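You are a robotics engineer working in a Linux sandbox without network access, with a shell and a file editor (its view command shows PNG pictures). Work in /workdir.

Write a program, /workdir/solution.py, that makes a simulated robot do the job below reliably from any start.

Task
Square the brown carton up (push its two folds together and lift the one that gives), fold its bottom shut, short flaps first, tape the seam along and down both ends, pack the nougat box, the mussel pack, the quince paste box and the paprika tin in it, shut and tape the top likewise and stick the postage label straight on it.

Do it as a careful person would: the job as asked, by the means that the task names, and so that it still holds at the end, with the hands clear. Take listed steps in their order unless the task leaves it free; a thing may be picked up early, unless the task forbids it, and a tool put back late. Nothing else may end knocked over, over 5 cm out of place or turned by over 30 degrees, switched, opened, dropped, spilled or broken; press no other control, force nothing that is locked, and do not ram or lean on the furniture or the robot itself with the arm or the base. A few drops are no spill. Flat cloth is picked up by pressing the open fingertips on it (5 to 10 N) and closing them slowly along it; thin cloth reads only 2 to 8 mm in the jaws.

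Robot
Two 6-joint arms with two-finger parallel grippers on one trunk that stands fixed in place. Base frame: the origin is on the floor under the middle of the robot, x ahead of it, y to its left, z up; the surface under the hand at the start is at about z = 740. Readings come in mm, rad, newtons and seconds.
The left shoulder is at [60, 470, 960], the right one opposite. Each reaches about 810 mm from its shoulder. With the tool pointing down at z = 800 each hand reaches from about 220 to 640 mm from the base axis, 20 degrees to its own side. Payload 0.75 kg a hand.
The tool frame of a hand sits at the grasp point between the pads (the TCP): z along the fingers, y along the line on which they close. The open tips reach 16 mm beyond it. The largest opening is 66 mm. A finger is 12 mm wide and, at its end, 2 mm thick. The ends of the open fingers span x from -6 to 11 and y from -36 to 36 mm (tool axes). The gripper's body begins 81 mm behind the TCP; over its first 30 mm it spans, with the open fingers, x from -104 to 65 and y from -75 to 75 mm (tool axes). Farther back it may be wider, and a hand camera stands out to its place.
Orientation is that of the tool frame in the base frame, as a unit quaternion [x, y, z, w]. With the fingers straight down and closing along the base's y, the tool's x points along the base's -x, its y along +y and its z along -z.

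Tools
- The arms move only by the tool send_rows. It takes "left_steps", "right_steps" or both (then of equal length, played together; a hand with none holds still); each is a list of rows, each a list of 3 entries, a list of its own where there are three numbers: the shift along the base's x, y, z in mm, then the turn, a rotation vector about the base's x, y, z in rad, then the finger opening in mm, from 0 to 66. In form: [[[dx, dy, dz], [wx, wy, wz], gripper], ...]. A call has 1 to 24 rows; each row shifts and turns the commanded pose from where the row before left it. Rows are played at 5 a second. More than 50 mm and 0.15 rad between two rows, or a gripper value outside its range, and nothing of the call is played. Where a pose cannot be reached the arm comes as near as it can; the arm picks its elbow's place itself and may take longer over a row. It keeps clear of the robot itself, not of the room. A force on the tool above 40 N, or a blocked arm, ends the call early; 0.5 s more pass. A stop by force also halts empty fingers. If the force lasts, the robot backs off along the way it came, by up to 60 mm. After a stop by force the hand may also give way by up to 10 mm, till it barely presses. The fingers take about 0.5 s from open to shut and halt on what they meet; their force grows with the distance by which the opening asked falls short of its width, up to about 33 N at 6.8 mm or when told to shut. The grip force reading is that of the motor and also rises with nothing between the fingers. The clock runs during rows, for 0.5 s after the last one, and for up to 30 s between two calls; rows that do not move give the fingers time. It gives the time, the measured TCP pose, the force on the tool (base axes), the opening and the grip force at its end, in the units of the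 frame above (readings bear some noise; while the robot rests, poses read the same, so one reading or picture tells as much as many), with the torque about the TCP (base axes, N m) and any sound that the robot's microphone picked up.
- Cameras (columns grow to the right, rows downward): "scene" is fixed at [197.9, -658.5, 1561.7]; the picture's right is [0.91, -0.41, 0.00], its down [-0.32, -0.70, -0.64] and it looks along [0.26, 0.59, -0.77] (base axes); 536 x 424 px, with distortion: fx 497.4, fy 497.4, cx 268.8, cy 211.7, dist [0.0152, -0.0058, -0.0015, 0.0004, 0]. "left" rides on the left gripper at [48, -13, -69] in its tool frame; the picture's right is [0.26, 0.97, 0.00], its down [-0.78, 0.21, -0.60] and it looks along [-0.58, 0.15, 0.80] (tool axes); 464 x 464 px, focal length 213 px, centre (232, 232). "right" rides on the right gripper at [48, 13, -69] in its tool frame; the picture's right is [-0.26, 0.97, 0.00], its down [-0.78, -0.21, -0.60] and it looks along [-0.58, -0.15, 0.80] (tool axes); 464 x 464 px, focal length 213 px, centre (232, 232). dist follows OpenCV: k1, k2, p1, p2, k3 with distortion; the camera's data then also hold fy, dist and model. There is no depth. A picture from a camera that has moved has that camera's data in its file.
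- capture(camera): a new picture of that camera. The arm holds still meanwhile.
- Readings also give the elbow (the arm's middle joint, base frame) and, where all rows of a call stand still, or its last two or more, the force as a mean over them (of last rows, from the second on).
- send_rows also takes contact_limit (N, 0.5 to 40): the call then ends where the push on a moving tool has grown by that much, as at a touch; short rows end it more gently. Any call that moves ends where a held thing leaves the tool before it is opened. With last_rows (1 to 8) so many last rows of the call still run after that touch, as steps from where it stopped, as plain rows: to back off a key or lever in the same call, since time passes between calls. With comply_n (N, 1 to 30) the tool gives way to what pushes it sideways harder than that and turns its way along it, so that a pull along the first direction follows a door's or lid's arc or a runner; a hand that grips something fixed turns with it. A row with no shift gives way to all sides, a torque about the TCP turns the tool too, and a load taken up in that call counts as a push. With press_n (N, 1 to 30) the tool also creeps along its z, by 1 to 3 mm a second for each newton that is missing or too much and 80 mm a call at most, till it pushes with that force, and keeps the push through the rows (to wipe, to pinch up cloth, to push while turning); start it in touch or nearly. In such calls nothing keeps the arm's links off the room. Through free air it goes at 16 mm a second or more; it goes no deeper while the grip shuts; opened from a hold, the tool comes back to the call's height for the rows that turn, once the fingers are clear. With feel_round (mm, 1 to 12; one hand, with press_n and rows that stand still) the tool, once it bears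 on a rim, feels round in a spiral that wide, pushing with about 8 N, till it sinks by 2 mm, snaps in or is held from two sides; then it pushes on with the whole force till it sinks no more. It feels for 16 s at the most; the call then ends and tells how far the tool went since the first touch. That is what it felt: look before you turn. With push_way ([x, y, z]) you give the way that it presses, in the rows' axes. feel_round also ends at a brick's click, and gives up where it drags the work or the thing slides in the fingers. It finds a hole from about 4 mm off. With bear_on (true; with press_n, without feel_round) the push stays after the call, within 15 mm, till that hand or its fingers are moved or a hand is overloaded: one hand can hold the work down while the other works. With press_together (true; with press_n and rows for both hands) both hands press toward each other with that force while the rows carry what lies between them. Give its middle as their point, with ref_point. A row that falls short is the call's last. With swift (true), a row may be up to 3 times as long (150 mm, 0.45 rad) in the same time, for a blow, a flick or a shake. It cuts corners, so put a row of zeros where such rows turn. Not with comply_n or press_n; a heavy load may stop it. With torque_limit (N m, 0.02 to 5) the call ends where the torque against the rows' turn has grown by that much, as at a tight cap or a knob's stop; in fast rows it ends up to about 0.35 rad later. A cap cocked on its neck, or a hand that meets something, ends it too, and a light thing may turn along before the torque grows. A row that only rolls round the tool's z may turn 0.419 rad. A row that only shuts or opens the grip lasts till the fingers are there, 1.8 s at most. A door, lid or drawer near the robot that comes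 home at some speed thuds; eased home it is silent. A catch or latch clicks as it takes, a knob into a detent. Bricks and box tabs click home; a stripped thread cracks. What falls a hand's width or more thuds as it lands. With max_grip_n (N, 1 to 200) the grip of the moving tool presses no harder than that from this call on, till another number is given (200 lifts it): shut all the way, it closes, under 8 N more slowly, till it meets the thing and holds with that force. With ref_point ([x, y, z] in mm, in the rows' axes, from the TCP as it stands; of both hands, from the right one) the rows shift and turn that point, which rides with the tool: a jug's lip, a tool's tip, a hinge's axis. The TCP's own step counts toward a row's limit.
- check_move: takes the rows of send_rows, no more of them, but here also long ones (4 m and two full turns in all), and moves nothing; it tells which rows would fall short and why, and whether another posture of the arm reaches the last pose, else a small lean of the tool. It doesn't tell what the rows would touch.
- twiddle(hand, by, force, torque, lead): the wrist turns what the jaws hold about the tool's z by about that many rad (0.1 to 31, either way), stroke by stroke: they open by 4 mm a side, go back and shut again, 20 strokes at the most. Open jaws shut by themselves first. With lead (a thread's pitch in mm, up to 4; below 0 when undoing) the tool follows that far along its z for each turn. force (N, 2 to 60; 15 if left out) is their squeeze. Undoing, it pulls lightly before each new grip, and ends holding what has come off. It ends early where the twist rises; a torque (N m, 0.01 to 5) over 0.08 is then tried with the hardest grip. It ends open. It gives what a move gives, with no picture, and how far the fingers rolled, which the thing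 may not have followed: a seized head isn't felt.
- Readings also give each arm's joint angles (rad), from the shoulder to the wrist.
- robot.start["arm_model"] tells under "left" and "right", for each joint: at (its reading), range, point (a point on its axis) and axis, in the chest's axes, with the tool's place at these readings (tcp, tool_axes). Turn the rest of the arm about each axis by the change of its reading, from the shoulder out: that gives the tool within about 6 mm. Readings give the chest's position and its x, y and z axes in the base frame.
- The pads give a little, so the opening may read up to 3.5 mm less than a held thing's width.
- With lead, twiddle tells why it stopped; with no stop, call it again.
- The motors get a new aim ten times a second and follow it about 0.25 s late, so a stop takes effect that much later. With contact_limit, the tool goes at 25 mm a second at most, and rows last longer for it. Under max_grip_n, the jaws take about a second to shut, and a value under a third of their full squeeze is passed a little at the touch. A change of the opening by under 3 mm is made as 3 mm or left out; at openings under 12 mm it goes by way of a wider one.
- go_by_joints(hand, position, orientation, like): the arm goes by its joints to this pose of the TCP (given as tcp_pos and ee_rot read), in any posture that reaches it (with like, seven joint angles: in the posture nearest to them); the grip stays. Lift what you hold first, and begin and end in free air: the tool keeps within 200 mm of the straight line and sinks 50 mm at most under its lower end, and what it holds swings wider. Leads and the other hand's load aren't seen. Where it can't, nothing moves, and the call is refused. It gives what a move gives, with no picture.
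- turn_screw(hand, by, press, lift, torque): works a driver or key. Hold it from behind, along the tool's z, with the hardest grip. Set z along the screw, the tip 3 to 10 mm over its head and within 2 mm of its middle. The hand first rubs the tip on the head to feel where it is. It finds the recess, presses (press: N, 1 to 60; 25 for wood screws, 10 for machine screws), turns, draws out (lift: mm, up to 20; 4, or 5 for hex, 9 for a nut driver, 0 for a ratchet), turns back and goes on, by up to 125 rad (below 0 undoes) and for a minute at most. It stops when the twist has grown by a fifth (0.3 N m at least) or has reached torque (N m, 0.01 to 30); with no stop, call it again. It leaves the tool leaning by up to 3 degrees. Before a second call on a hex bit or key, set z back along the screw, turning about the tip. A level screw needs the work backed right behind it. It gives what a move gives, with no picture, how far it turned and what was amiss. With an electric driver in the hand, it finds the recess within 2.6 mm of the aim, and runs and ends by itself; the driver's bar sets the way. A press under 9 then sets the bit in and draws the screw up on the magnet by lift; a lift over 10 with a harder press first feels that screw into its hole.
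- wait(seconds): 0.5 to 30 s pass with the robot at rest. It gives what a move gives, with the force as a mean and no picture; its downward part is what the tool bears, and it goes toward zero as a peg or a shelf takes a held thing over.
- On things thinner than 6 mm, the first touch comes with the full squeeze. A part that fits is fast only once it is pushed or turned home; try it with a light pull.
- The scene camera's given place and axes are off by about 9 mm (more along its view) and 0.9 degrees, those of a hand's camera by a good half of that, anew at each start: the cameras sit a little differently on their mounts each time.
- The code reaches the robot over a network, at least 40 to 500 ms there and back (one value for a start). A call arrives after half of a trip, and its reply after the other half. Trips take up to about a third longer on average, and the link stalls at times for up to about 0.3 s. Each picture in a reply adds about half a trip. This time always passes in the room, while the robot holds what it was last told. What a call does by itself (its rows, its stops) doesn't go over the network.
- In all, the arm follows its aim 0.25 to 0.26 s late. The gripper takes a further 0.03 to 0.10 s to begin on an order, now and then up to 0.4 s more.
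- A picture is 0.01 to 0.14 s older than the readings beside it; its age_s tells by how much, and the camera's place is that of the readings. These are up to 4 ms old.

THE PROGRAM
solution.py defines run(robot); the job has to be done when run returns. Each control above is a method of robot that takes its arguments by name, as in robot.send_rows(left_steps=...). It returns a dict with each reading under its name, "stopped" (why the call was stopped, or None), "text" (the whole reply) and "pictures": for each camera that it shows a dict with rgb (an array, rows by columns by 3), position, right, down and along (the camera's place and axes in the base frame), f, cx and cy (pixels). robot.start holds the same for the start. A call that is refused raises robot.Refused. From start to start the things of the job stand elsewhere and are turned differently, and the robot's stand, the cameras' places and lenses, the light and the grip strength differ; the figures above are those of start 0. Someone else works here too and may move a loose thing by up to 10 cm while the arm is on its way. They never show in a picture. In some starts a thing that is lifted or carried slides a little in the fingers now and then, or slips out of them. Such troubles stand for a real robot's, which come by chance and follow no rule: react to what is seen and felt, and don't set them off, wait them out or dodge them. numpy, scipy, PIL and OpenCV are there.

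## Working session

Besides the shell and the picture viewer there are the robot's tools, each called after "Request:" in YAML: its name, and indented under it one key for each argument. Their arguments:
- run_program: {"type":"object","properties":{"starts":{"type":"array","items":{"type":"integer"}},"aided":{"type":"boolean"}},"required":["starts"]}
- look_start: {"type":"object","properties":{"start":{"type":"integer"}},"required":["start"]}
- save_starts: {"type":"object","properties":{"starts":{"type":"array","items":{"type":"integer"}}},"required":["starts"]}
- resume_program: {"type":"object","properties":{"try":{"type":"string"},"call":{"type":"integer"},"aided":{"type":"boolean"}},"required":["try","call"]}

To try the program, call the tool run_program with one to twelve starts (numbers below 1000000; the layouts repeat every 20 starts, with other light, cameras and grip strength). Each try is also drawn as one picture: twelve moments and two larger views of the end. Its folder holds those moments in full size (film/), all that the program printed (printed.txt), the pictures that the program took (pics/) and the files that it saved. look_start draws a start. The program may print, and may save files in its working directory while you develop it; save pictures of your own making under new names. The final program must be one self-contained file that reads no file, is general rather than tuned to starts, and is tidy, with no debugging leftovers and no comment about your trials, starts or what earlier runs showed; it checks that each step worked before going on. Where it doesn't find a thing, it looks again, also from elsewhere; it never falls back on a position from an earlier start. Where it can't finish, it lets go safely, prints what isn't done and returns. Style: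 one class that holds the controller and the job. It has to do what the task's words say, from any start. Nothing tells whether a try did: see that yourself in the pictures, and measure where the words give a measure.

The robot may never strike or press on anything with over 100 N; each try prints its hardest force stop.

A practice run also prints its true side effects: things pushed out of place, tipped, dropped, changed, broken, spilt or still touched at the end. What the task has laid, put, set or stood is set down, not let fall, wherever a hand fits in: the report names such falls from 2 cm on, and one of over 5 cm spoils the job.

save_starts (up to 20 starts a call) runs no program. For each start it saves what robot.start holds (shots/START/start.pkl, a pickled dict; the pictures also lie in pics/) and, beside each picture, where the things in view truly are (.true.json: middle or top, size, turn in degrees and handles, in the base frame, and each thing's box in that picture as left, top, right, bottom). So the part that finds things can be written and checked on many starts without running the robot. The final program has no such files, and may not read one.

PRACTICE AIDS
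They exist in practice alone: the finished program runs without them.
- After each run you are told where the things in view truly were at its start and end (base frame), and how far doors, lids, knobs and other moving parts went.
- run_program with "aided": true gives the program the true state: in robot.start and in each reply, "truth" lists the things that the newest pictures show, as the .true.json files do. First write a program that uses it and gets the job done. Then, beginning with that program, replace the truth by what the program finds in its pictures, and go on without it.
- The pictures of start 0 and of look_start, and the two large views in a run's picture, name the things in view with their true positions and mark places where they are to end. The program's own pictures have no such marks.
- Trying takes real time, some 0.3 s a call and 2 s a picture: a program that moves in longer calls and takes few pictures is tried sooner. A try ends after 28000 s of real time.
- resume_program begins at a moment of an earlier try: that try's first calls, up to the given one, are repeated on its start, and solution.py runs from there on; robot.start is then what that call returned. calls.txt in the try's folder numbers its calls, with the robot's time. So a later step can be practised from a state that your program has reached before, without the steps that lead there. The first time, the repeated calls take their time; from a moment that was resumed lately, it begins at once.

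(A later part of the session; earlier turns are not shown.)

```bash
cd /workdir; cat src/10_math.py src/15_carton.py
```

```text
def vec(*values):
    return np.array(values, float)


def norm(v):
    return np.linalg.norm(v, axis=-1)


def unit(v):
    v = np.asarray(v, float)
    return v / norm(v)[..., None]


def wrap(angle, period=2 * np.pi):
    return (angle + period / 2) % period - period / 2


def turn(rotvec):
    rotvec = np.asarray(rotvec, float)
    return Rotation.from_rotvec(rotvec.reshape(-1, 3)).as_matrix().reshape(rotvec.shape + (3,))


def spin(axis, degrees):
    return turn(np.radians(degrees)[..., None] * unit(axis))


def rotvec(rot):
    return Rotation.from_matrix(rot.reshape(-1, 3, 3)).as_rotvec().reshape(rot.shape[:-1])


def heading(v):
    return np.degrees(np.arctan2(v[1], v[0]))


def frame(z, x=None, y=None):
    """The rotation with this z axis and its x (or y) axis as near as can be to the one given."""
    z = unit(z)
    x = np.cross(y, z) if x is None else np.asarray(x, float)
    x = unit(x - z * (x * z).sum(-1, keepdims=True))
    return np.stack([x, np.cross(z, x), z + 0 * x], -1)


def about(axis, angle):
    """Rotations about a coordinate axis (0, 1 or 2), for an array of angles in rad."""
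    rot = np.zeros(np.shape(angle) + (3, 3))
    i, j = (axis + 1) % 3, (axis + 2) % 3
    rot[..., axis, axis] = 1
    rot[..., i, i] = rot[..., j, j] = np.cos(angle)
    rot[..., j, i] = np.sin(angle)
    rot[..., i, j] = -rot[..., j, i]
    return rot


def shoulder(hand):
    return vec(60, -470 * SIDE[hand], 960)


def links(hand, q):
    """Elbow, wrist, TCP and tool rotation for joint angles q (any number of them at once)."""
    s = SIDE[hand]
    base = about(2, s * q[..., 0])
    elbow = shoulder(hand) + UPPER_ARM * (base @ about(1, q[..., 1] + ELBOW_BEND))[..., 2]
    fore = base @ about(1, q[..., 1] + q[..., 2])
    wrist = elbow + FOREARM * fore[..., 2]
    rot = fore @ about(2, s * q[..., 3]) @ about(1, q[..., 4]) @ about(2, s * q[..., 5])
    return elbow, wrist, wrist + HAND * rot[..., 2], rot


def forward(hand, q):
    return links(hand, q)[2:]


def inverse(hand, pos, rot, flipped=False):
    """Joint angles for tool poses, NaN where the pose is too far."""
    s = SIDE[hand]
    w = pos - HAND * rot[..., 2] - shoulder(hand)
    cos = ((w * w).sum(-1) - UPPER_ARM ** 2 - FOREARM ** 2) / (2 * UPPER_ARM * FOREARM)
    bend = np.arccos(np.clip(cos, -1, 1))
    q1 = np.arctan2(w[..., 1], w[..., 0])
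    q2 = (np.arctan2(np.hypot(w[..., 0], w[..., 1]), w[..., 2]) - ELBOW_BEND
          - np.arctan2(FOREARM * np.sin(bend), UPPER_ARM + FOREARM * np.cos(bend)))
    q3 = bend + ELBOW_BEND
    m = np.swapaxes(about(2, q1) @ about(1, q2 + q3), -1, -2) @ rot
    q4 = wrap(s * np.arctan2(m[..., 1, 2], m[..., 0, 2]) + np.pi * flipped)
    q5 = np.arccos(np.clip(m[..., 2, 2], -1, 1)) * (-1 if flipped else 1)
    q6 = wrap(s * np.arctan2(m[..., 2, 1], -m[..., 2, 0]) + np.pi * flipped)
    q = np.stack([s * q1, q2, q3, q4, q5, q6], -1)
    return np.where(np.abs(cos)[..., None] <= 1, q, np.nan)


def joint_drag(hand, q):
    """How far each joint sags under the arm's weight, and how far its friction makes it trail (rad)."""
    elbow, wrist, _, rot = links(hand, q)
    lever = 0.35 * elbow + 0.65 * wrist + 32 * rot[:, 2] - shoulder(hand)
    weight = np.hypot(lever[0], lever[1]) / 400
    return vec(0, 26 * weight, 4, 0, 1, 0) / 1000, vec(3.6, 7.5 + 13 * weight, 7.2, 3.6, 4.5, 4.3) / 1000


def joint_give(hand, q, force, point):
    """How far the joints give when a point of the tool (in its own frame) pushes with a force."""
    pos, rot = forward(hand, np.vstack([q, q + 1e-5 * np.eye(6)]))
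    places = pos + rot @ point
    return (places[1:] - places[0]) @ force / 1e-2 / STIFFNESS


def between(start, end, count):
    """Poses after start up to end, in count even steps."""
    part = np.arange(1, count + 1)[:, None] / count
    swing = rotvec(end[1] @ start[1].T)
    return start[0] + part * (end[0] - start[0]), turn(part * swing) @ start[1]


def stacked(path):
    """Turns a list of waypoints, each with the poses of all options, into poses [option, waypoint]."""
    return [np.stack(column, 1) for column in zip(*path)]


def box(centre, size, rot=None, corner=0.0):
    """A box whose edges along its z are rounded by corner."""
    return Record(centre=np.array(centre, float), half=np.array(size, float) / 2,
                  rot=np.eye(3) if rot is None else rot, corner=corner)


def box_distance(b, points):
    def outside(s, t):
        return np.hypot(np.maximum(s, 0), np.maximum(t, 0)) + np.minimum(np.maximum(s, t), 0)

    d = np.abs((points - b.centre) @ b.rot) - b.half
    return outside(outside(d[..., 0] + b.corner, d[..., 1] + b.corner) - b.corner, d[..., 2])


def gun_boxes(pos, rot):
    """The tape gun's roll, handle and head; its x points from the handle to the roller."""
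    parts = {"gun roll": ((35, 9, 0), (108, 108, 58), 54), "gun handle": ((-87, -18, -3), (134, 24, 34), 0),
             "gun head": ((112, -30, 0), (84, 66, 58), 20)}
    return {name: box(pos + rot @ vec(*at), size, rot, corner) for name, (at, size, corner) in parts.items()}


def fill(b, radius):
    """Balls (x, y, z, radius) that roughly fill a box."""
    radius = min(radius, max(b.half.min(), 5.0))
    spans = np.maximum(b.half - radius, 0)
    axes = [np.linspace(-s, s, int(np.ceil(s / radius * 1.2)) + 1) for s in spans]
    points = np.array(list(itertools.product(*axes))) @ b.rot.T + b.centre
    return np.column_stack([points, np.full(len(points), radius)])


def apart(centres, radii, theirs, their_radii):
    """How far sets of balls stay from one other set."""
    flat = centres.reshape(-1, 3)
    near = ((theirs > flat.min(0) - 140) & (theirs < flat.max(0) + 140)).all(-1)
    theirs = theirs[near]
    square = (centres ** 2).sum(-1)[..., None] - 2 * centres @ theirs.T + (theirs ** 2).sum(-1)
    return (np.sqrt(np.maximum(square, 0)) - radii[:, None] - their_radii[near]).min((-1, -2), initial=100)


def hand_balls(hand, opening):
    """Balls that fill the fingers, and balls that fill the rest of the hand, in the tool frame."""
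    fingers, body = [], []
    for side in (-1, 1):
        for z in (15, 6, -4, -15, -27, -40):
            radius, half = 1 + (16 - z) * 0.197, 5 + (16 - z) * 0.41
            fingers += [(x * (half - radius), side * (opening / 2 + radius), z, radius) for x in (-1, 0, 1)]
        body += [(x, side * (opening / 2 + 12), -64, 14) for x in (-9, 9)]
        body += [(-95, side * 15, -107, 10), (-95, side * 15, -133, 10)]
    body += [(x, y, -91, 12) for x in (-24, 14) for y in np.linspace(-64, 64, 7)]
    body += [(x, 13 * SIDE[hand], -84, 16) for x in (34, 51)]
    body += [(x, 0, -120, 25) for x in (-45, -78)]
    body += [(0, 0, z, 35) for z in (-120, -155, -190, -220)]
    return np.array(fingers, float), np.array(body, float)


def tilted(tilt, azimuth):
    """The direction that leans from straight down by tilt toward azimuth (degrees)."""
    t, a = np.radians(np.broadcast_arrays(tilt, azimuth))
    return np.stack([np.sin(t) * np.cos(a), np.sin(t) * np.sin(a), -np.cos(t)], -1)


def grid(*axes):
    return [values.ravel() for values in np.meshgrid(*axes, indexing="ij")]


def changed(record, **changes):
    return Record(**{**vars(record), **changes})


def picked(record, which):
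    """Some of the entries of a record of arrays."""
    return Record(**{key: values[which] for key, values in vars(record).items()})


def wall(carton, index):
    """A wall's inner middle, its direction round the carton, its outward normal and its length.

    The carton's x runs along the front wall and its y from the bottom to the top; its angle is
    that of the fold between the front and the left wall, near 0 when flat and 90 when square.
    """
    u, axis, n = carton.rot.T
    e = u * np.cos(np.radians(carton.angle)) + n * np.sin(np.radians(carton.angle))
    along, middle, length = [(u, -e * WIDTH, LENGTH), (e, u * LENGTH, WIDTH),
                             (-u, e * WIDTH, LENGTH), (-e, -u * LENGTH, WIDTH)][index]
    return Record(middle=carton.pos + middle / 2, along=along, out=np.cross(axis, along), length=length)


def flap(carton, end, index, angle=None):
    """The root of a flap's inner face, the way from there to its edge and its outward normal, folded in by angle."""
    w, up = wall(carton, index), carton.rot[:, 1] * (2 * end - 1)
    angle = np.radians(carton.flaps[end, index] if angle is None else angle)
    way, out = up * np.cos(angle) - w.out * np.sin(angle), w.out * np.cos(angle) + up * np.sin(angle)
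    return Record(hinge=w.middle + HINGE[index] * up + BOARD / 2 * (w.out - out), along=w.along, length=w.length - 4,
                  way=way, out=out)


def carton_boxes(carton):
    boxes = {}
    for index in range(4):
        w = wall(carton, index)
        boxes[f"carton wall {index}"] = box(w.middle + w.out * BOARD / 2, (w.length, 2 * HINGE[index], BOARD),
                                            frame(w.out, x=w.along))
        for end in (BOTTOM, TOP):
            f = flap(carton, end, index)
            boxes[f"carton flap {end}{index}"] = box(f.hinge + f.way * FLAP / 2 + f.out * BOARD / 2,
                                                     (f.length, FLAP, BOARD), frame(f.out, x=f.along))
    return boxes


def carton_points(carton):
    """Points along the rims of a carton's panels."""
    rim = np.array([(x, y, 0) for x in np.linspace(-1, 1, 7) for y in (-1, 1)] + [(-1, 0, 0), (1, 0, 0)])
    return np.vstack([b.centre + rim * b.half @ b.rot.T for b in carton_boxes(carton).values()])


def turned(carton, rot, centre=None):
    """The carton turned about its middle, or about another point."""
    centre = carton.pos if centre is None else centre
    return changed(carton, pos=centre + rot @ (carton.pos - centre), rot=rot @ carton.rot)


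def set_on(carton, height):
    """The carton with its lowest point at a height."""
    lowest = min(b.centre[2] - np.abs(b.rot[2]) @ b.half for b in carton_boxes(carton).values())
    return changed(carton, pos=carton.pos + (height - lowest) * Z)


def tipped(carton):
    """The ways in which a carton may lie once it has tipped over one of its lower edges."""
    ways = []
    for way in (sign * axis for axis in carton.rot.T if abs(axis[2]) < 0.5 for sign in (1, -1)):
        reach = ((carton_points(carton) - carton.pos) @ way).max()
        edge = carton.pos * [1, 1, 0] + reach * way + carton_points(carton)[:, 2].min() * Z
        ways.append(turned(carton, spin(np.cross(Z, way), 90), edge))
    return ways


def put_at(carton, x, y, yaw):
    """The carton moved over the table, with its long walls along yaw or the reverse, whichever is nearer."""
    rot = spin(Z, wrap(yaw - heading(carton.rot[:, 0]), 180)) @ carton.rot
    return changed(carton, pos=vec(x, y, carton.pos[2]), rot=rot)


def on_the_way(start, end, part):
    return changed(turned(start, turn(part * rotvec(end.rot @ start.rot.T))), pos=start.pos + part * (end.pos - start.pos))


def folded(carton, end, angles):
    """The carton with some flaps of one end at other angles."""
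    flaps = carton.flaps.copy()
    flaps[end, list(angles)] = list(angles.values())
    return changed(carton, flaps=flaps)


def upper_end(carton):
    return TOP if carton.rot[2, 1] > 0 else BOTTOM


def lid(carton):
    """The middle of a standing carton's upper face, the seam's way ahead, and the way to its left."""
    ahead = carton.rot[:, 0] * np.sign(carton.rot[0, 0])
    return carton.pos + Z * (HINGE[FRONT] + BOARD / 2), ahead, np.cross(Z, ahead)


def top_spots(carton):
    """Places on the upper face of a flat or a shut carton that bear a fingertip."""
    up = np.argmax(np.abs(carton.rot[2]))
    half = vec(165, 108, BOARD) if carton.angle < 20 else vec(HALF_LONG, HINGE[FRONT] + BOARD / 2, HALF_WIDE)
    half[np.arange(3) != up] -= 20 * (carton.angle >= 20)
    parts = np.insert(np.column_stack(grid(*[np.linspace(-1, 1, 5)] * 2)), up, np.sign(carton.rot[2, up]), axis=1)
    return carton.pos + parts * half @ carton.rot.T


def long_sides(carton):
    """The long wall on each hand's side."""
    left = FRONT if wall(carton, FRONT).out @ lid(carton)[2] > 0 else BACK
    return {"left": left, "right": 2 - left}


def tool_options(tilts, azimuths):
    """Tool rotations that lean toward azimuths, either way up, with the tilt, azimuth and roll of each."""
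    tilt, azimuth, roll = grid(tilts, azimuths, [0, 180])
    return frame(tilted(tilt, azimuth), x=-Z) @ spin(Z, roll), tilt, azimuth, roll


def touching(point, normal, rot, gap=0.0):
    """The TCP where the fingertips touch a face at point."""
    corners = np.array([(x, y * (gap / 2 + 2), 0) for x in (-6, 7) for y in (-1, 1)])
    return point - rot @ TIP + normal * np.max(-(normal @ rot) @ corners.T, -1)[..., None]


def crowding(hand, pos, rot, carton):
    """The cost of tool poses at which the hand, but for its fingers, comes near a carton."""
    body = hand_balls(hand, 0)[1]
    centres = pos[..., None, :] + body[:, :3] @ np.swapaxes(rot, -1, -2)
    room = np.min([(box_distance(b, centres) - body[:, 3]).min(-1) for b in carton_boxes(carton).values()], 0)
    return np.where(room > 2, np.maximum(12 - room, 0) / 4, np.inf)


def on_flap(f, side, rot, reach=52.0):
    """The TCP where shut fingers meet a flap's outer (side 1) or inner face, with their tips or their flank."""
    normal, fingers = side * f.out, rot[..., 2]
    slope = np.minimum(np.arctan2(-fingers @ normal, -fingers @ f.way) - np.radians(22), 0)[..., None]
    edge = f.hinge + f.out * BOARD * (side > 0) + FLAP * f.way
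    return touching(edge - (FLAP - reach) * (f.way * np.cos(slope) + normal * np.sin(slope)), normal, rot)


def astride(f, skew, roll):
    """Tool rotations with the fingers on both sides of a flap, skewed in its plane."""
    skew = np.radians(skew)[:, None]
    return frame(f.along * np.sin(skew) - f.way * np.cos(skew), y=f.out) @ spin(Z, roll)


def box_grips(size, pitches, offsets, rolls=(0,), skews=(0,)):
    """Tool poses, in the axes of a box that stands on its origin, that take it by its long sides; and their cost.

    Fingers that come rolled or skewed turn the box as they shut: held is the pose that is likely afterward.
    """
    pitch, offset, roll, skew, flip = grid(pitches, offsets, rolls, skews, [0, 180])
    slope = np.radians(np.abs(roll))
    height = np.minimum(size[2] - max(13, size[2] / 3) + 6 * np.abs(np.sin(np.radians(pitch))),
                        size[2] - 7 - (size[1] / 2 + 8) * np.tan(slope))
    tips = np.outer(offset, X) + np.outer(height, Z)
    rot, held = (spin(Z, flip + part * skew) @ spin(X, part * roll) @ spin(Y, pitch) @ frame(-Z, x=-X) for part in (1, 0.4))
    cost = np.abs(pitch) / 15 + np.abs(offset) / 12 + np.abs(roll) / 5 + np.abs(skew) / 6
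    return picked(Record(pos=tips - rot @ TIP, rot=rot, held_pos=tips - held @ TIP, held_rot=held, cost=cost),
                  height > OPEN / 2 * np.sin(slope))


def gun_hold():
    """How the tool is turned in the gun's own axes while it holds the handle."""
    return frame(tilted(45, 0), x=X)


def gun_load():
    return np.vstack([fill(b, 20) for b in gun_boxes(-GUN_GRIP @ gun_hold(), gun_hold().T).values()])


def gun_pose(carton, along, above, lean):
    """The tool pose that has the gun's roller at a place over the seam, with the gun leaning back by lean."""
    top, ahead, left = lid(carton)
    rot = spin(-left, float(lean)) @ np.column_stack([-Z, ahead, -left])
    return top + along * ahead + above * Z + rot @ (GUN_GRIP - ROLLER), rot @ gun_hold()
```

```bash
cd /workdir; cat src/20_motion.py
```

```text
class Packer:
    """The arms' controller, the eyes and the job."""

    def __init__(self, robot):
        self.robot = robot
        self.now = robot.start
        self.rng = np.random.default_rng(0)
        self.offset = {h: np.zeros(6) for h in SIDE}
        self.grip = {h: OPEN for h in SIDE}
        self.load = {h: np.zeros((0, 4)) for h in SIDE}
        self.point = {h: TIP for h in SIDE}
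        self.aim, self.slip, self.trim, self.push, self.sent = {}, {}, {}, {}, {}
        for hand in SIDE:
            self.restart(hand)
        self.table, self.table_edge = TABLE, 0.0
        self.world = {"stand": box((0, 0, 730), (350, 1400, 200))}
        self.errors = {camera: np.zeros(12) for camera in CAMERAS}
        self.mount, self.white, self.things, self.held, self.homes = {}, {}, {}, {}, {}
        self.troubles = RuntimeError, robot.Refused
        self.carton, self.doubted, self.taped, self.sealed = None, None, set(), set()
        self.passed, self.parked, self.inside = set(), set(), {}
        self.heard = ""

    # ------------------------------------------------------------------ readings

    def call(self, name, **arguments):
        reply = getattr(self.robot, name)(**arguments)
        if "t" in reply:
            self.now = reply
            self.heard += str(reply.get("heard", ""))
        return reply

    def reading(self, hand):
        """The joint angles as read, freed of their noise by the steadier reading of the tool's pose."""
        rough = np.delete(np.array(self.now[hand + "_joint angles"], float), 2)
        fine = inverse(hand, *self.read_pose(hand), rough[4] < 0)
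        return fine if np.abs(fine - rough).max() < 0.02 else rough

    def read_pose(self, hand):
        return (np.array(self.now[hand + "_tcp_pos"], float),
                Rotation.from_quat(self.now[hand + "_ee_rot"]).as_matrix())

    def joints(self, hand):
        return self.reading(hand) + self.offset[hand]

    def pose(self, hand):
        """Where the tool is."""
        return forward(hand, self.joints(hand))

    def goal(self, hand):
        """Where the tool was last told to be."""
        return forward(hand, self.aim[hand] + self.offset[hand])

    def tip(self, hand):
        """Where the point that the hand works with is."""
        pos, rot = self.pose(hand)
        return pos + rot @ self.point[hand]

    def gap(self, hand):
        return self.now[hand + "_finger_gap"]

    def pushing(self):
        return tuple(hand for hand in SIDE if self.push[hand].any())

    def restart(self, hand):
        """Takes the arm to be told to stay where it is, as it is after a stop."""
        self.aim[hand] = self.reading(hand)
        self.slip[hand], self.trim[hand], self.push[hand] = np.zeros(6), np.zeros(6), np.zeros(3)
        self.sent[hand] = forward(hand, self.aim[hand] - joint_drag(hand, self.aim[hand])[0])

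    # ------------------------------------------------------------------ moving

    def command(self, hand, q):
        """Aims at true joint angles q and gives the angles to command for them."""
        aim = q - self.offset[hand]
        step = aim - self.aim[hand]
        sag, friction = joint_drag(hand, aim)
        self.slip[hand] = np.clip(self.slip[hand] + step / 0.001, -1, 1)
        self.trim[hand] = self.trim[hand] * np.exp(-np.abs(step) / 0.25)
        self.aim[hand] = aim
        give = joint_give(hand, q, self.push[hand], self.point[hand]) if self.push[hand].any() else 0
        return aim - sag + self.slip[hand] * friction + self.trim[hand] + give

    def follow(self, paths, grips=None, pushes=None, **options):
        """Plays joint paths (one row each entry) of one or both hands.

        On the way, the force that a hand pushes with changes evenly to the one in pushes, and stays.
        """
        self.grip.update(grips or {})
        rows = {hand: [] for hand in paths}
        count = max(map(len, paths.values()))
        for i in range(count):
            for hand, force in (pushes or {}).items():
                self.push[hand] = self.push[hand] + (force - self.push[hand]) / (count - i)
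            poses = {h: forward(h, self.command(h, path[min(i, len(path) - 1)])) for h, path in paths.items()}
            size = max(max(norm(pos - self.sent[h][0]) / 49, norm(rotvec(rot @ self.sent[h][1].T)) / 0.147)
                       for h, (pos, rot) in poses.items())
            for hand, pose in poses.items():
                for pos, rot in zip(*between(self.sent[hand], pose, int(size) + 1)):
                    shift = np.round(pos - self.sent[hand][0], 1)
                    swing = np.round(rotvec(rot @ self.sent[hand][1].T), 3)
                    self.sent[hand] = self.sent[hand][0] + shift, turn(swing) @ self.sent[hand][1]
                    rows[hand].append([shift.tolist(), swing.tolist(), float(self.grip[hand])])
        for first in range(0, len(rows[hand]), 24):
            reply = self.call("send_rows", **{h + "_steps": r[first:first + 24] for h, r in rows.items()}, **options)
            short = [h for h in paths if any(key.startswith(h + " hand out of reach") for key in reply)]
            if reply["stopped"] or short:
                for hand in SIDE if reply["stopped"] else paths:
                    self.restart(hand)
                raise RuntimeError(reply["stopped"] or f"the {short[0]} hand fell short")

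    def solve(self, hand, pos, rot):
        """The joint path for a row of tool poses, in the wrist's present posture."""
        path = inverse(hand, np.asarray(pos, float), rot, self.aim[hand][4] + self.offset[hand][4] < 0)
        if np.isnan(path).any():
            raise RuntimeError(f"the {hand} hand cannot reach")
        return path

    def glide(self, ways, step=25.0, **options):
        """Moves hands in step with each other along straight lines through their lists of poses."""
        last, paths = {hand: self.goal(hand) for hand in ways}, {hand: [] for hand in ways}
        for poses in zip(*ways.values()):
            poses = dict(zip(ways, poses))
            count = max(max(norm(pos - last[h][0]) / step, norm(rotvec(rot @ last[h][1].T)) / 0.1, 1)
                        for h, (pos, rot) in poses.items())
            for hand, pose in poses.items():
                paths[hand] += list(self.solve(hand, *between(last[hand], pose, int(np.ceil(count - 1e-6)))))
            last = poses
        self.follow(paths, **options)

    def trace(self, strokes, marks, step=25.0, **options):
        """Moves hands through some waypoints of their strokes."""
        self.glide({s.hand: [(s.pos[j], s.rot[j]) for j in marks] for s in strokes}, step, **options)

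    def shift(self, hand, *moves, step=25.0, **options):
        pos, rot = self.goal(hand)
        self.glide({hand: [(pos + move, rot) for move in np.cumsum(moves, 0)]}, step, **options)

    def press(self, pushes, rows=4):
        """Changes the forces that hands push with where they are."""
        self.follow({h: [self.aim[h] + self.offset[h]] * rows for h in pushes}, pushes=pushes)

    def set_grip(self, hand, opening, rows=3, **options):
        self.follow({hand: [self.aim[hand] + self.offset[hand]] * rows}, {hand: opening}, **options)

    def settle(self, *hands, tolerance=2.0):
        """Nudges hands in free air until they stand where they were told to."""
        for _ in range(3):
            paths = {}
            for hand in hands:
                if norm(self.pose(hand)[0] - self.goal(hand)[0]) > tolerance:
                    error = self.reading(hand) - self.aim[hand]
                    error = np.where(np.abs(error) > vec(1.5, 1.5, 2, 4, 4, 6) / 1000, np.clip(error, -0.04, 0.04), 0)
                    way = np.where(error == 0, self.slip[hand], -np.sign(error))
                    # A joint that must turn back is led short, so that it does not overshoot.
                    short = 0.2 * (way - self.slip[hand]) * joint_drag(hand, self.aim[hand])[1]
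                    self.trim[hand], self.slip[hand] = self.trim[hand] - error - short, way
                    paths[hand] = [self.aim[hand] + self.offset[hand]] * 2
            if not paths:
                return
            self.follow(paths)

    def held_up(self):
        """How far each hand stays above where it was told to be."""
        return vec(*(self.pose(hand)[0][2] - self.goal(hand)[0][2] for hand in SIDE))

    def sink(self, hands, by, **options):
        self.glide({hand: [(self.goal(hand)[0] - by * Z, self.goal(hand)[1])] for hand in hands}, 4, **options)

    def touch_down(self):
        """Lowers each hand little by little until it rests on the table."""
        free = self.held_up()
        for _ in range(7):
            free = np.minimum(free, self.held_up())
            aloft = list(itertools.compress(SIDE, self.held_up() - free < 3.5))
            if aloft:
                self.sink(aloft, 2.5)

    # ------------------------------------------------------------------ planning

    def balls(self, hand, q, opening=None):
        """Centres and radii of balls that fill the arm, and how many of them (the first) may touch things."""
        fingers, body = hand_balls(hand, self.grip[hand] if opening is None else opening)
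        local = np.vstack([self.load[hand], fingers, body])
        elbow, wrist, pos, rot = links(hand, q)
        part = np.linspace(0, 0.85, 6)[:, None]
        centres = np.concatenate([pos[..., None, :] + local[:, :3] @ np.swapaxes(rot, -1, -2),
                                  elbow[..., None, :] + part * (wrist - elbow)[..., None, :]], -2)
        return centres, np.r_[local[:, 3], np.full(6, 38.0)], len(local) - len(body)

    def clearance(self, hand, q, opening=None, touch=(), ignore=(), other=None):
        """How far the arm stays from everything at each of the joint vectors q.

        The fingers and what they hold may meet the things named in touch. The other arm is taken
        to stand at the joint angles other, or where it is.
        """
        centres, radii, soft = self.balls(hand, q, opening)
        lowest, highest = centres.reshape(-1, 3).min(0) - 100, centres.reshape(-1, 3).max(0) + 100
        room = np.full(q.shape[:-1], 60.0)
        for name, b in self.world.items():
            span = np.abs(b.rot) @ b.half
            if name.startswith(tuple(ignore)) or (b.centre + span < lowest).any() or (b.centre - span > highest).any():
                continue
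            first = soft if name.startswith(tuple(touch)) else 0
            room = np.minimum(room, (box_distance(b, centres[..., first:, :]) - radii[first:]).min(-1))
        if "arm" not in ignore:
            theirs, their_radii, _ = self.balls(OTHER[hand], self.joints(OTHER[hand]) if other is None else other)
            room = np.minimum(room, apart(centres, radii, theirs, their_radii) - 10)
        return room

    def choose(self, hand, pos, rot, cost=0.0, want=20.0, least=3.0, leap=(), opening=OPEN, touch=(), ignore=(),
               beside=None):
        """Picks the best of several strokes, given as poses [option, waypoint].

        Gives a record with the option's index, its poses, its joint angles and its strain (lower is
        better). From the waypoints in leap, the arm will travel to the next by any way. Meanwhile,
        the other hand may go through the stroke beside.
        """
        pos, rot = np.broadcast_arrays(np.asarray(pos, float)[..., None], rot)
        pos = pos[..., 0]
        count = len(pos)
        q = np.concatenate([inverse(hand, pos, rot, flipped) for flipped in (False, True)])
        read = q - self.offset[hand]
        slack = np.minimum(read - LOW, HIGH - read).min((-1, -2))
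        slack = np.minimum(slack, q[..., 2].min(-1) - ELBOW_BEND - 0.38)
        slack = np.minimum(slack, np.abs(read[..., 4]).min(-1) - 0.15)
        steps = np.abs(np.diff(q, axis=1))
        jump = np.delete(steps, list(leap), 1).max((-1, -2), initial=0)
        way_there = 0.3 * np.abs(q[:, 0] - self.joints(hand)) @ JOINT_COST
        score = (np.tile(cost + np.zeros(count), 2) + 10 * np.maximum(0.3 - slack, 0) + way_there
                 + 0.3 * steps[:, list(leap)].sum(1) @ JOINT_COST)
        order = [i for i in np.argsort(score) if slack[i] > 0.05 and jump[i] < 1.2 and score[i] < np.inf][:1200]
        best = None
        for first in range(0, len(order), 24):
            some = np.array(order[first:first + 24])
            if best and score[some[0]] > best.score:
                break
            room = self.clearance(hand, q[some], opening, touch, ignore + ("arm",)).min(-1)
            if beside and room.max() > least:
                mine, theirs = self.balls(hand, q[some], opening), self.balls(beside.hand, beside.q, beside.opening)
                for j in range(0, len(beside.q), len(beside.q) // 6 + 1):
                    room = np.minimum(room, apart(mine[0][:, j], mine[1], theirs[0][j], theirs[1]) - 5)
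            total = np.where(room > least, score[some] + 0.4 * np.maximum(want - room, 0), np.inf)
            k = np.argmin(total)
            if total[k] < (best.score if best else np.inf):
                index = some[k] % count
                best = Record(hand=hand, index=index, q=q[some[k]], pos=pos[index].copy(), rot=rot[index],
                              score=total[k], strain=total[k] - way_there[some[k]], opening=opening)
        if not best:
            raise RuntimeError(f"the {hand} hand cannot get there")
        return best

    def route(self, hand, start, end, margin=25.0, **contact):
        """Joint waypoints from start to end that keep clear of everything, by a margin if they can."""
        ends = np.array([start, end])
        end_points = forward(hand, ends)[0]
        end_room = np.minimum(self.clearance(hand, ends, **contact), 0.8 * margin) - 3

        def clear(q):
            away = norm(forward(hand, q)[0][:, None] - end_points) + 60 * norm((q[:, None] - ends)[..., 3:])
            return self.clearance(hand, q, **contact) > np.minimum(end_room + margin * away / 125, margin).min(-1)

        def passable(a, b):
            return clear(np.linspace(a, b, int(np.abs(b - a) @ JOINT_COST / 0.07) + 3)).all()

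        if passable(start, end):
            return [end]
        nodes = [start, end]
        for q in ends:
            pos, rot = forward(hand, q)
            ways = [Z, -rot[:, 2], unit(Z - rot[:, 2] + 1e-6), unit(shoulder(hand) + 400 * Z - pos)]
            lifted = pos + np.array([way * far for way in ways for far in (40, 90, 160, 250)])
            nodes += list(inverse(hand, lifted, np.broadcast_to(rot, (len(lifted), 3, 3)), q[4] < 0))
        nodes = np.array([q for q in nodes if not np.isnan(q).any()])
        for spread in (0.15, 0.3, 0.5):
            a, b = (nodes[self.rng.integers(len(nodes), size=90)] for _ in range(2))
            mixed = a + self.rng.random((90, 1)) * (b - a) + self.rng.normal(0, spread, (90, 6))
            mixed[:, 1] -= self.rng.random(90) * 2 * spread
            extra = np.vstack([nodes[2:], mixed])
            read = extra - self.offset[hand]
            extra = extra[((read > LOW + 0.08) & (read < HIGH - 0.08)).all(-1) & (extra[:, 2] > 0.4)]
            nodes = np.vstack([ends, extra[clear(extra)]])
            length = norm((nodes[:, None] - nodes) * JOINT_COST) + 0.15
            length[0, 1] = length[1, 0] = np.inf
            passed = set()
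            for _ in range(150):
                far, before = dijkstra(length + 0.15 * length ** 2, indices=1, return_predecessors=True)
                if np.isinf(far[0]):
                    break
                chain = [0]
                while chain[-1] != 1:
                    chain.append(before[chain[-1]])
                for i, j in zip(chain, chain[1:]):
                    if (i, j) not in passed and not passable(nodes[i], nodes[j]):
                        length[i, j] = length[j, i] = np.inf
                        break
                    passed.add((i, j))
                else:
                    return list(nodes[chain[1:]])
        if margin > 8:
            return self.route(hand, start, end, margin / 2, **contact)
        raise RuntimeError(f"no clear way for the {hand} arm")

    def by_joints(self, hand, q, depth=0):
        """One straight move in joint space, for where rows would meet the wrist's singularity."""
        before = self.aim[hand], self.slip[hand], self.trim[hand]
        command = self.command(hand, q)
        pos, rot = forward(hand, command)
        try:
            reply = self.call("go_by_joints", hand=hand, position=pos.tolist(), like=np.insert(command, 2, 0).tolist(),
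                              orientation=Rotation.from_matrix(rot).as_quat().tolist())
        except self.robot.Refused as refusal:
            self.aim[hand], self.slip[hand], self.trim[hand] = before
            if depth == 3:
                raise RuntimeError(str(refusal)) from refusal
            middle = (self.aim[hand] + self.offset[hand] + q) / 2
            if abs(middle[4]) < 0.15:
                middle[4] = np.copysign(0.15, middle[4])
            self.by_joints(hand, middle, depth + 1)
            self.by_joints(hand, q, depth + 1)
            return
        self.sent[hand] = pos, rot
        if reply["stopped"]:
            for h in SIDE:
                self.restart(h)
            raise RuntimeError(reply["stopped"])

    def pass_through(self, hand, waypoints, grips, pace):
        last, path = self.aim[hand] + self.offset[hand], []
        for q in waypoints:
            wrist = vec(last[4], q[4]) - self.offset[hand][4]
            if wrist[0] * wrist[1] < 0 or np.abs(wrist).min() < 0.14:
                if path:
                    self.follow({hand: path}, grips)
                self.by_joints(hand, q)
                path = []
            else:
                pos, rot = forward(hand, np.linspace(last, q, 11))
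                rows = max(norm(np.diff(pos, axis=0)).max() * 10 / 45, np.abs(q - last).max() / 0.16,
                           norm(rotvec(rot[1:] @ np.swapaxes(rot[:-1], 1, 2))).max() * 10 / 0.135)
                path += list(np.linspace(last, q, int(rows / pace) + 2)[1:])
            last = q
        self.follow({hand: path + [last]}, grips)
        if np.abs(self.joints(hand) - last).max() > 0.1:
            self.restart(hand)
            raise RuntimeError(f"the {hand} arm did not arrive")

    def travel(self, hand, end, grip=None, pace=1.0):
        """Takes the arm through free air to the joint angles end."""
        grip = self.grip[hand] if grip is None else grip
        if grip != self.grip[hand] and self.clearance(hand, self.joints(hand), OPEN) < 5:
            self.travel(hand, end, None, pace)
            self.set_grip(hand, grip)
            return
        for tries_left in (2, 1, 0):
            waypoints = self.route(hand, self.aim[hand] + self.offset[hand], end, opening=max(grip, self.grip[hand]))
            try:
                self.pass_through(hand, waypoints, {hand: grip}, pace)
                return
            except RuntimeError:
                if not tries_left or (hand in self.held and self.gap(hand) < 10):
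                    raise

    def rest(self, hand):
        self.travel(hand, inverse(hand, vec(280, -520 * SIDE[hand], 1050), frame(-Z, x=-X)))

    def begin(self, *strokes, busy=(), pace=1.0):
        """Takes hands to the starts of their strokes; an arm that is in the way, and not busy, makes room."""
        for stroke in strokes:
            other = OTHER[stroke.hand]
            way = stroke.q if len(strokes) == 1 else stroke.q[:1]
            if other not in busy and self.clearance(stroke.hand, way, ignore=tuple(self.world)).min() < 25:
                self.rest(other)
            self.travel(stroke.hand, stroke.q[0], None if stroke.hand in self.held else stroke.opening, pace)
            busy += (stroke.hand,)
```

```bash
cd /workdir; cat src/30_eyes.py src/17_fit.py
```

```text
    # ------------------------------------------------------------------ looking

    def view(self, camera, picture):
        """A picture with its camera's data, and with the parts that show the robot's arms marked."""
        focal, centre = vec(picture["f"], picture.get("fy", picture["f"])), vec(picture["cx"], picture["cy"])
        pos, rot = vec(*picture["position"]), np.column_stack([picture[axis] for axis in ("right", "down", "along")])
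        view = Record(camera=camera, rgb=picture["rgb"], focal=focal, centre=centre, mount=(pos, rot))
        inside = np.ones(view.rgb.shape[:2], np.float32)
        if "dist" in picture:
            lens = np.array([[focal[0], 0, centre[0]], [0, focal[1], centre[1]], [0, 0, 1]]), vec(*picture["dist"])
            view.rgb, inside = cv2.undistort(view.rgb, *lens), cv2.erode(cv2.undistort(inside, *lens), np.ones((7, 7)))
        if camera in SIDE:
            tool_pos, tool_rot = self.read_pose(camera)
            view.mount, view.joints = ((pos - tool_pos) @ tool_rot, tool_rot.T @ rot), self.reading(camera)
        view.pos, view.rot = true_camera(view, self.errors[camera])
        balls = []
        for hand in SIDE:
            centres, radii, _ = self.balls(hand, self.joints(hand), self.gap(hand))
            upper_arm = np.linspace(shoulder(hand), links(hand, self.joints(hand))[0], 8)
            balls += [np.column_stack([centres, 1.05 * radii + 3]), np.insert(upper_arm, 3, 55, axis=1)]
        balls = np.vstack(balls)
        view.clear = open_sight(view, balls[:, :3], balls[:, 3]) * (inside > 0.99)
        return self.develop(view) if self.white else view

    def develop(self, view):
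        view.pos, view.rot = true_camera(view, self.errors[view.camera])
        white, gain = self.white[view.camera]
        view.tone = (tones(view.rgb) - white) * gain
        view.edges = edge_fields(view)
        return view

    def snapshot(self, camera):
        return self.view(camera, self.call("capture", camera=camera)["pictures"][camera])

    def camera_poses(self, hand, eye, rot):
        """The tool poses that put a hand's camera at places."""
        rot = rot @ self.mount[hand][1].T
        return eye - rot @ self.mount[hand][0], rot

    def peek(self, hand, target, azimuth, elevation=55.0, distance=300.0):
        """Takes a picture of target from about that side of it and that far off."""
        aside, higher, roll = grid([-40, -20, 0, 20, 40], [-12, 0, 12, 24], np.arange(0, 360, 30))
        ways = tilted(np.maximum(90 - elevation - higher, 5), azimuth + aside + 180)
        rot = frame(ways, x=np.cross(ways, Z)) @ spin(Z, roll) @ spin(-X, 16)
        pos, rot = self.camera_poses(hand, target - distance * ways, rot)
        stroke = self.choose(hand, pos[:, None], rot[:, None], np.abs(aside) / 30 + np.abs(higher) / 15, 40, 15)
        self.begin(stroke, busy=self.pushing())
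        return self.snapshot(hand)

    def look(self, target, attempt=0, hands=SIDE, distance=300.0):
        """Pictures of a place from the hands that are free and can get there, and from the scene camera."""
        views = []
        for hand in hands:
            if hand not in self.held and not self.push[hand].any():
                azimuth = 180 + SIDE[hand] * (55, 100, 20)[attempt % 3]
                try:
                    views.append(self.peek(hand, target, azimuth, (55, 62, 70)[attempt % 3], distance))
                except RuntimeError:
                    continue
        return views + [self.snapshot("scene")]

    def survey(self):
        """Looks all over the table, and learns from the pictures how the joints and the cameras are off."""
        self.world["unknown table"] = box((600, 0, TABLE + 40), (2000, 2400, 170))
        self.world["unknown back"] = box((800, 0, TABLE + 110), (400, 2400, 330))
        for hand in SIDE:
            self.mount[hand] = self.view(hand, self.robot.start["pictures"][hand]).mount
            self.by_joints(hand, self.joints(hand))
        self.rest("right")
        views = []
        for hand in SIDE:
            for *eye, x, y, roll in SURVEY[hand]:
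                rot = frame(vec(x, y, TABLE) - eye, y=-X) @ spin(Z, roll)
                self.travel(hand, inverse(hand, *self.camera_poses(hand, vec(*eye), rot)))
                views.append(self.snapshot(hand))
            self.rest(hand)
        views.append(self.snapshot("scene"))
        self.errors = calibrate(views, matches(views))
        self.offset = {hand: self.errors[hand][:6] for hand in SIDE}
        self.white = {camera: colour_cast([v for v in views if v.camera == camera]) for camera in CAMERAS}
        del self.world["unknown table"], self.world["unknown back"]
        self.map_table([self.develop(view) for view in views])

    def map_table(self, views):
        """Finds everything on the table."""
        def find(shape, low, high, z, yaws, tries=4):
            return search(shape, views, low, high, self.table + z, np.arange(*yaws), tries)

        shapes = {name: solid(*GOODS[name]) for name in GOODS}
        fits = {name: find(shape, (180, -250), (720, 500), TRAY, (0, 180, 15)) for name, shape in shapes.items()}
        heights = [refine(shapes[name], fit.place, views, True, 1).place[2] - TRAY for name, fit in fits.items()]
        shapes["label"], shapes["gun"] = label_shape(), gun_shape()
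        fits["label"] = find(shapes["label"], (180, -250), (720, 500), TRAY + FEEDER[2], (0, 360, 12))
        heights += [refine(shapes["label"], fits["label"].place, views, True, 1).place[2] - TRAY - FEEDER[2]] * 2
        fits["gun"] = find(shapes["gun"], (250, -850), (680, -250), TRAY + 29, (0, 360, 10))
        self.table = np.median(heights)
        self.world["table"] = box((600, 0, self.table - 50), (2000, 2400, 100))
        for name, fit in fits.items():
            fit = refine(shapes[name], fit.place + (self.table - TABLE) * vec(0, 0, 1, 0), views, first=1)
            self.note(name, shapes[name], fit.place)
        middle = np.mean([self.things[name].place[:2] for name in (*GOODS, "label")], 0)
        for name, size, near in (("board of goods", (235, 330, TRAY), middle),
                                 ("board of gun", (330, 160, TRAY), self.things["gun"].place[:2])):
            place = find(tray_shape(size), near - 60, near + 60, 0, (0, 180, 6), 8).place
            self.world[name] = box(place[:3] + TRAY / 2 * Z, size, spin(Z, place[3]))
        basin = find(tray_shape((220, 300, 70), "yellow"), (600, -600), (950, 500), 0, (-30, 30, 6))
        if basin.edge > 0.25:
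            for name, size in (("basin", (225, 305, 75)), ("basin cloth", (170, 200, 120))):
                self.world[name] = box(basin.place[:3] + size[2] / 2 * Z, size, spin(Z, basin.place[3]))
        leaflet = find(leaflet_shape(), (480, -600), (850, 300), 0, (-30, 30, 5))
        if leaflet.edge > 0.3:
            self.world["leaflet"] = leaflet_box(leaflet.place)
        self.table_edge = find(table_edge_shape(), (100, -200), (400, -199), 0, (0, 1)).place[0]
        self.place_flat(find(flat_shape(), (250, -550), (680, 150), 0, (0, 360, 6)))

    def note(self, name, shape, place):
        """Records where a thing is."""
        self.things[name] = Record(shape=shape, place=place)
        pos, rot = place[:3], spin(Z, place[3])
        if name == "gun":
            self.world.update(gun_boxes(pos, rot))
        elif name == "label":
            self.world["label"] = box(pos, (*LABEL, 1), rot)
            if pos[2] < self.table + TRAY + FEEDER[2] + 8:
                self.world["feeder"] = box(pos + rot @ vec(26, 0, -FEEDER[2] / 2), FEEDER, rot)
        else:
            self.world[name] = box(pos + shape.boxes[0].centre, 2 * shape.boxes[0].half, rot)

    def grounded(self, name, place):
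        """A thing's place, with the height of what it lies on there."""
        if name == "label":
            return place
        floors = [self.world["board of goods"], self.world["board of gun"]]
        raised = self.within(place) or any(box_distance(b, vec(*place[:2], b.centre[2])) < 0 for b in floors)
        return vec(*place[:2], self.table + TRAY * raised + 29 * (name == "gun"), place[3])

    def within(self, place):
        """Whether a place lies, seen from above, within the standing carton's walls."""
        off = np.abs((place[:3] - self.carton.pos) @ self.carton.rot[:, ::2])
        return self.carton.rot[2, 1] > 0.9 and (off < (LENGTH / 2, WIDTH / 2)).all()

    def spot(self, name, views, fell_at=None):
        """Finds a thing again in some views, where it was or not far off; gives how far it has moved, or None."""
        def doubtful(fit, edge):
            return fit.edge < edge or (fit.colour < 0.1 and (fit.edge < 0.58 or norm(fit.place[:2] - thing.place[:2]) > 12))

        thing = self.things[name]
        fit = changed(refine(thing.shape, thing.place, views), shape=thing.shape)
        if doubtful(fit, 0.5):
            near, span = (thing.place[:2], 130) if fell_at is None else (fell_at[:2], 190)
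            for shape in sides_up(*GOODS[name]) if name in GOODS and fell_at is not None else [thing.shape]:
                other = search(shape, views, near - span, near + span, thing.place[2], np.arange(0, 360, 12))
                other = changed(refine(shape, self.grounded(name, other.place), views), shape=shape)
                fit = max(fit, other, key=lambda fit: fit.score)
        if doubtful(fit, 0.38) or fit.score < 0.55:
            return None
        self.note(name, fit.shape, fit.place)
        return norm(fit.place[:2] - thing.place[:2]) + abs(wrap(fit.place[3] - thing.place[3], 180))

    def find_again(self, name, fell_at=None):
        """Looks for a thing from one side after another until it is found."""
        views = []
        for attempt in range(4):
            near = self.things[name].place[:3] if fell_at is None else vec(*fell_at[:2], self.table)
            views += self.look(near, attempt, distance=300 + 30 * attempt)
            if self.spot(name, views, near if attempt else fell_at) is not None:
                return
        raise RuntimeError(f"the {name} is not to be found")

    def imagine(self, carton):
        self.world.update(carton_boxes(carton))
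        for name, b in self.inside.items():
            self.world["carton with " + name] = box(carton.pos + carton.rot @ b.centre, 2 * b.half, carton.rot @ b.rot)

    def believe(self, carton):
        self.carton = carton
        self.imagine(carton)

    def place_flat(self, fit):
        self.believe(Record(pos=fit.place[:3] + BOARD * Z, rot=spin(Z, fit.place[3]), angle=0.0, flaps=np.zeros((2, 4))))

    def see_flat(self):
        """Finds the carton while it lies flat; tells whether it does."""
        near, views = self.carton.pos[:2], []
        for attempt in range(2):
            views += self.look(vec(*near, self.table), attempt, distance=340)
            yaws = heading(self.carton.rot[:, 0]) + np.arange(-48, 49, 6)
            fit = search(flat_shape(), views, near - 130, near + 130, self.table, yaws)
            if fit.edge > 0.42 and fit.colour > 0.2:
                self.place_flat(fit)
                return True
        return False

    def see_carton(self, guess=None, hands=SIDE, **freedom):
        """Finds the carton, which should be much like the guess."""
        self.believe(set_on(guess or self.carton, self.table))
        views = []
        for attempt, (reach, swing) in enumerate(((64 if len(self.taped) > 1 else 24, 12), (72, 28))):
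            views += self.look(self.carton.pos + 30 * Z, attempt, hands, 320)
            carton = self.match_carton([self.carton], views, reach=reach, swing=swing, **freedom)
            if carton.score > (LIKELY if attempt else SURE):
                self.believe(carton)
                return carton
        raise RuntimeError("the carton is not as it should be")

    def check_carton(self, views):
        """Raises an error if the views show the carton elsewhere than it is thought to be.

        Where a closer look has just put the carton back at the same place, that counts.
        """
        def differ(one, other):
            return norm(carton_points(one) - carton_points(other)).mean() > 9

        carton = self.match_carton([self.carton], views, reach=0, swing=0)
        if carton.score < LIKELY and (self.doubted is None or differ(self.doubted, self.carton)):
            other = self.match_carton([self.carton], views, reach=104, swing=20)
            carton = other if other.score > carton.score + 0.1 else carton
        if carton.score > SURE and differ(carton, self.carton):
            self.doubted = self.carton
            self.believe(carton)
            raise RuntimeError("the carton has moved")

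    def see_anyhow(self, before):
        """Finds the carton when it may be as it was before a step, or as it should be after it, or have fallen."""
        guesses = [self.carton] + [before] * (before is not self.carton)
        if any(guess.angle < 60 and abs(guess.rot[2, 1]) < 0.5 for guess in guesses) and self.see_flat():
            return
        guesses = [set_on(changed(guess, angle=max(guess.angle, 45.0)), self.table) for guess in guesses]
        fallen = [set_on(way, self.table) for way in tipped(guesses[-1])]
        freedom = dict(loose={BOTTOM, TOP} - self.taped, shear=20 * (before.flaps[BOTTOM].max() < 60))
        self.world["carton somewhere"] = box(before.pos, (300, 300, 2 * (self.table + 250 - before.pos[2])))
        views = []
        try:
            for attempt, (reach, swing) in enumerate(((48, 12), (96, 28), (136, 44))):
                views += self.look(before.pos * [1, 1, 0] + (self.table + 100) * Z, attempt, distance=360)
                best = self.match_carton(guesses, views, reach=reach, swing=swing, **freedom)
                if attempt and best.score < SURE:
                    other = self.match_carton(fallen, views, reach=reach, swing=swing)
                    best = other if other.score > best.score + 0.04 else best
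                if best.score > (SURE, SURE, LIKELY)[attempt]:
                    self.believe(best)
                    return
        finally:
            del self.world["carton somewhere"]
        raise RuntimeError("the carton is not to be found")

    def match_carton(self, guesses, views, **freedom):
        """The best fit near any of the guesses; one that wants the bottom's tape where none shows counts less."""
        fits = [fit_carton(guess, views, **freedom) for guess in guesses]
        return max((changed(fit, score=fit.score - 0.15 * (BOTTOM in self.sealed and bare_seam(fit, views))) for fit in fits),
                   key=lambda fit: fit.score)



def carton_shape(carton):
    """The edges of a carton as it is folded, with its origin below its middle at zero height."""
    carton, edges = changed(carton, pos=carton.pos * Z), []
    for index in range(4):
        w = wall(carton, index)
        corners = w.middle + np.outer([-0.5, 0.5, 0.5, -0.5], w.along * w.length)
        corners += np.outer([-1, -1, 1, 1], carton.rot[:, 1] * HINGE[index])
        edges += [strokes(corners + face, np.roll(corners, 1, 0) + face, 14) for face in (0, BOARD * w.out)]
        edges += [flap_edges(carton, end, index, rim=carton.flaps[end, index] < 80 or index % 2) for end in (BOTTOM, TOP)]
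    return Record(boxes=list(carton_boxes(carton).values()), edges=np.vstack(edges), spots=np.zeros((0, 9)))


def flap_edges(carton, end, index, angle=None, rim=True):
    """The edges of both faces of a flap; the rim of a long flap that is shut may lie under tape."""
    f = flap(carton, end, index, angle)
    root = f.hinge + np.outer((-0.5, 0.5), f.along * f.length)
    edge = root + FLAP * f.way
    starts, ends = np.array([root[0], edge[1], edge[0]][:2 + rim]), np.array([edge[0], root[1], edge[1]][:2 + rim])
    return np.vstack([strokes(starts + face, ends + face, 14) for face in (0, BOARD * f.out)])


def fit_flaps(carton, end, views):
    """The carton with the flaps of one end at the angles at which their edges show best."""
    angles = np.arange(-69, 118, 3.0)
    for index in (FRONT, BACK, RIGHT, LEFT):
        if index % 2 and carton.flaps[end, [FRONT, BACK]].max() > 35:
            break
        edges = np.array([flap_edges(carton, end, index, angle) for angle in angles])
        others = [b for name, b in carton_boxes(carton).items() if name != f"carton flap {end}{index}"]
        score = 0.07 * np.exp(-((angles - carton.flaps[end, index]) / 20) ** 2)
        for view in views:
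            votes, known = edge_votes(view, edges[..., :3], edges[..., 3:], 1)
            score += ((votes - 0.15 * known) * ~hidden(edges[..., :3], view.pos, others)).mean(-1) / len(views)
        carton = folded(carton, end, {index: angles[np.argmax(score)]})
    return carton


def bare_seam(carton, views):
    """Whether the seam of the carton's bottom is in sight and shows no tape."""
    seam = carton.pos + np.column_stack(grid(np.linspace(-90, 90, 10), [-HINGE[FRONT] - 3], [-10, 10])) @ carton.rot.T
    warmth = []
    for view in views:
        pixels = project(view, seam)
        known = (sample(view.clear, pixels) > 0.99) & ~hidden(seam, view.pos, carton_boxes(carton).values())
        warmth += list(sample(view.tone, pixels)[known, 1:].sum(-1))
    return len(warmth) > 15 and np.percentile(warmth, 70) < 0.68


def fit_carton(guess, views, reach=24.0, swing=12.0, loose=(), shear=0.0):
    """The carton that fits the views best near a guess, and how well it fits.

    Where one of the ends in loose is up, its flaps may stand at other angles than guessed. The
    folds may be off by up to shear degrees.
    """
    def at(carton, place):
        return changed(turned(carton, spin(Z, place[3])), pos=place[:3] + carton.pos * Z)

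    def polish(carton, first):
        fit = refine(carton_shape(carton), vec(*carton.pos[:2], 0, 0), views, first=first)
        return changed(at(carton, fit.place), score=fit.edge)

    def sheared(carton, by):
        lowest = carton_points(carton)[:, 2].min()
        carton = changed(carton, angle=carton.angle + by)
        carton = turned(carton, spin(Z, by / 3 * carton.rot[2, 1]))
        return changed(carton, pos=carton.pos + (lowest - carton_points(carton)[:, 2].min()) * Z)

    shifts, starts = np.arange(-reach, reach + 1, 8.0), []
    places = np.column_stack(grid(guess.pos[0] + shifts, guess.pos[1] + shifts, [0], np.arange(-swing, swing + 1, 4.0)))
    places = places[norm(places[:, :2] - guess.pos[:2]) < reach + 6]
    for by in np.arange(-(shear // 10), shear // 10 + 1) * 10:
        carton = sheared(guess, by)
        shape = carton_shape(carton)
        shape.edges = shape.edges[::3]
        edge = agreement(shape, places, views, 0, vec(*guess.pos[:2], 0, 0))[0]
        for _ in range(3):
            place = places[np.argmax(edge)]
            starts.append((edge.max(), at(carton, place)))
            edge[(norm(places[:, :2] - place[:2]) < 14) & (np.abs(places[:, 3] - place[3]) < 9)] = -1
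    fits = []
    for _, carton in sorted(starts, key=lambda start: -start[0])[:3]:
        carton = polish(carton, 0)
        for step in (4.0, 1.5):
            if upper_end(guess) in loose and abs(guess.rot[2, 1]) > 0.9:
                carton = fit_flaps(changed(carton, flaps=guess.flaps), upper_end(guess), views)
            carton = max([polish(sheared(carton, by), 1) for by in ((0, -step, step) if shear else (0,))],
                         key=lambda fit: fit.score)
        fits.append(carton)
    return max(fits, key=lambda fit: fit.score)
```

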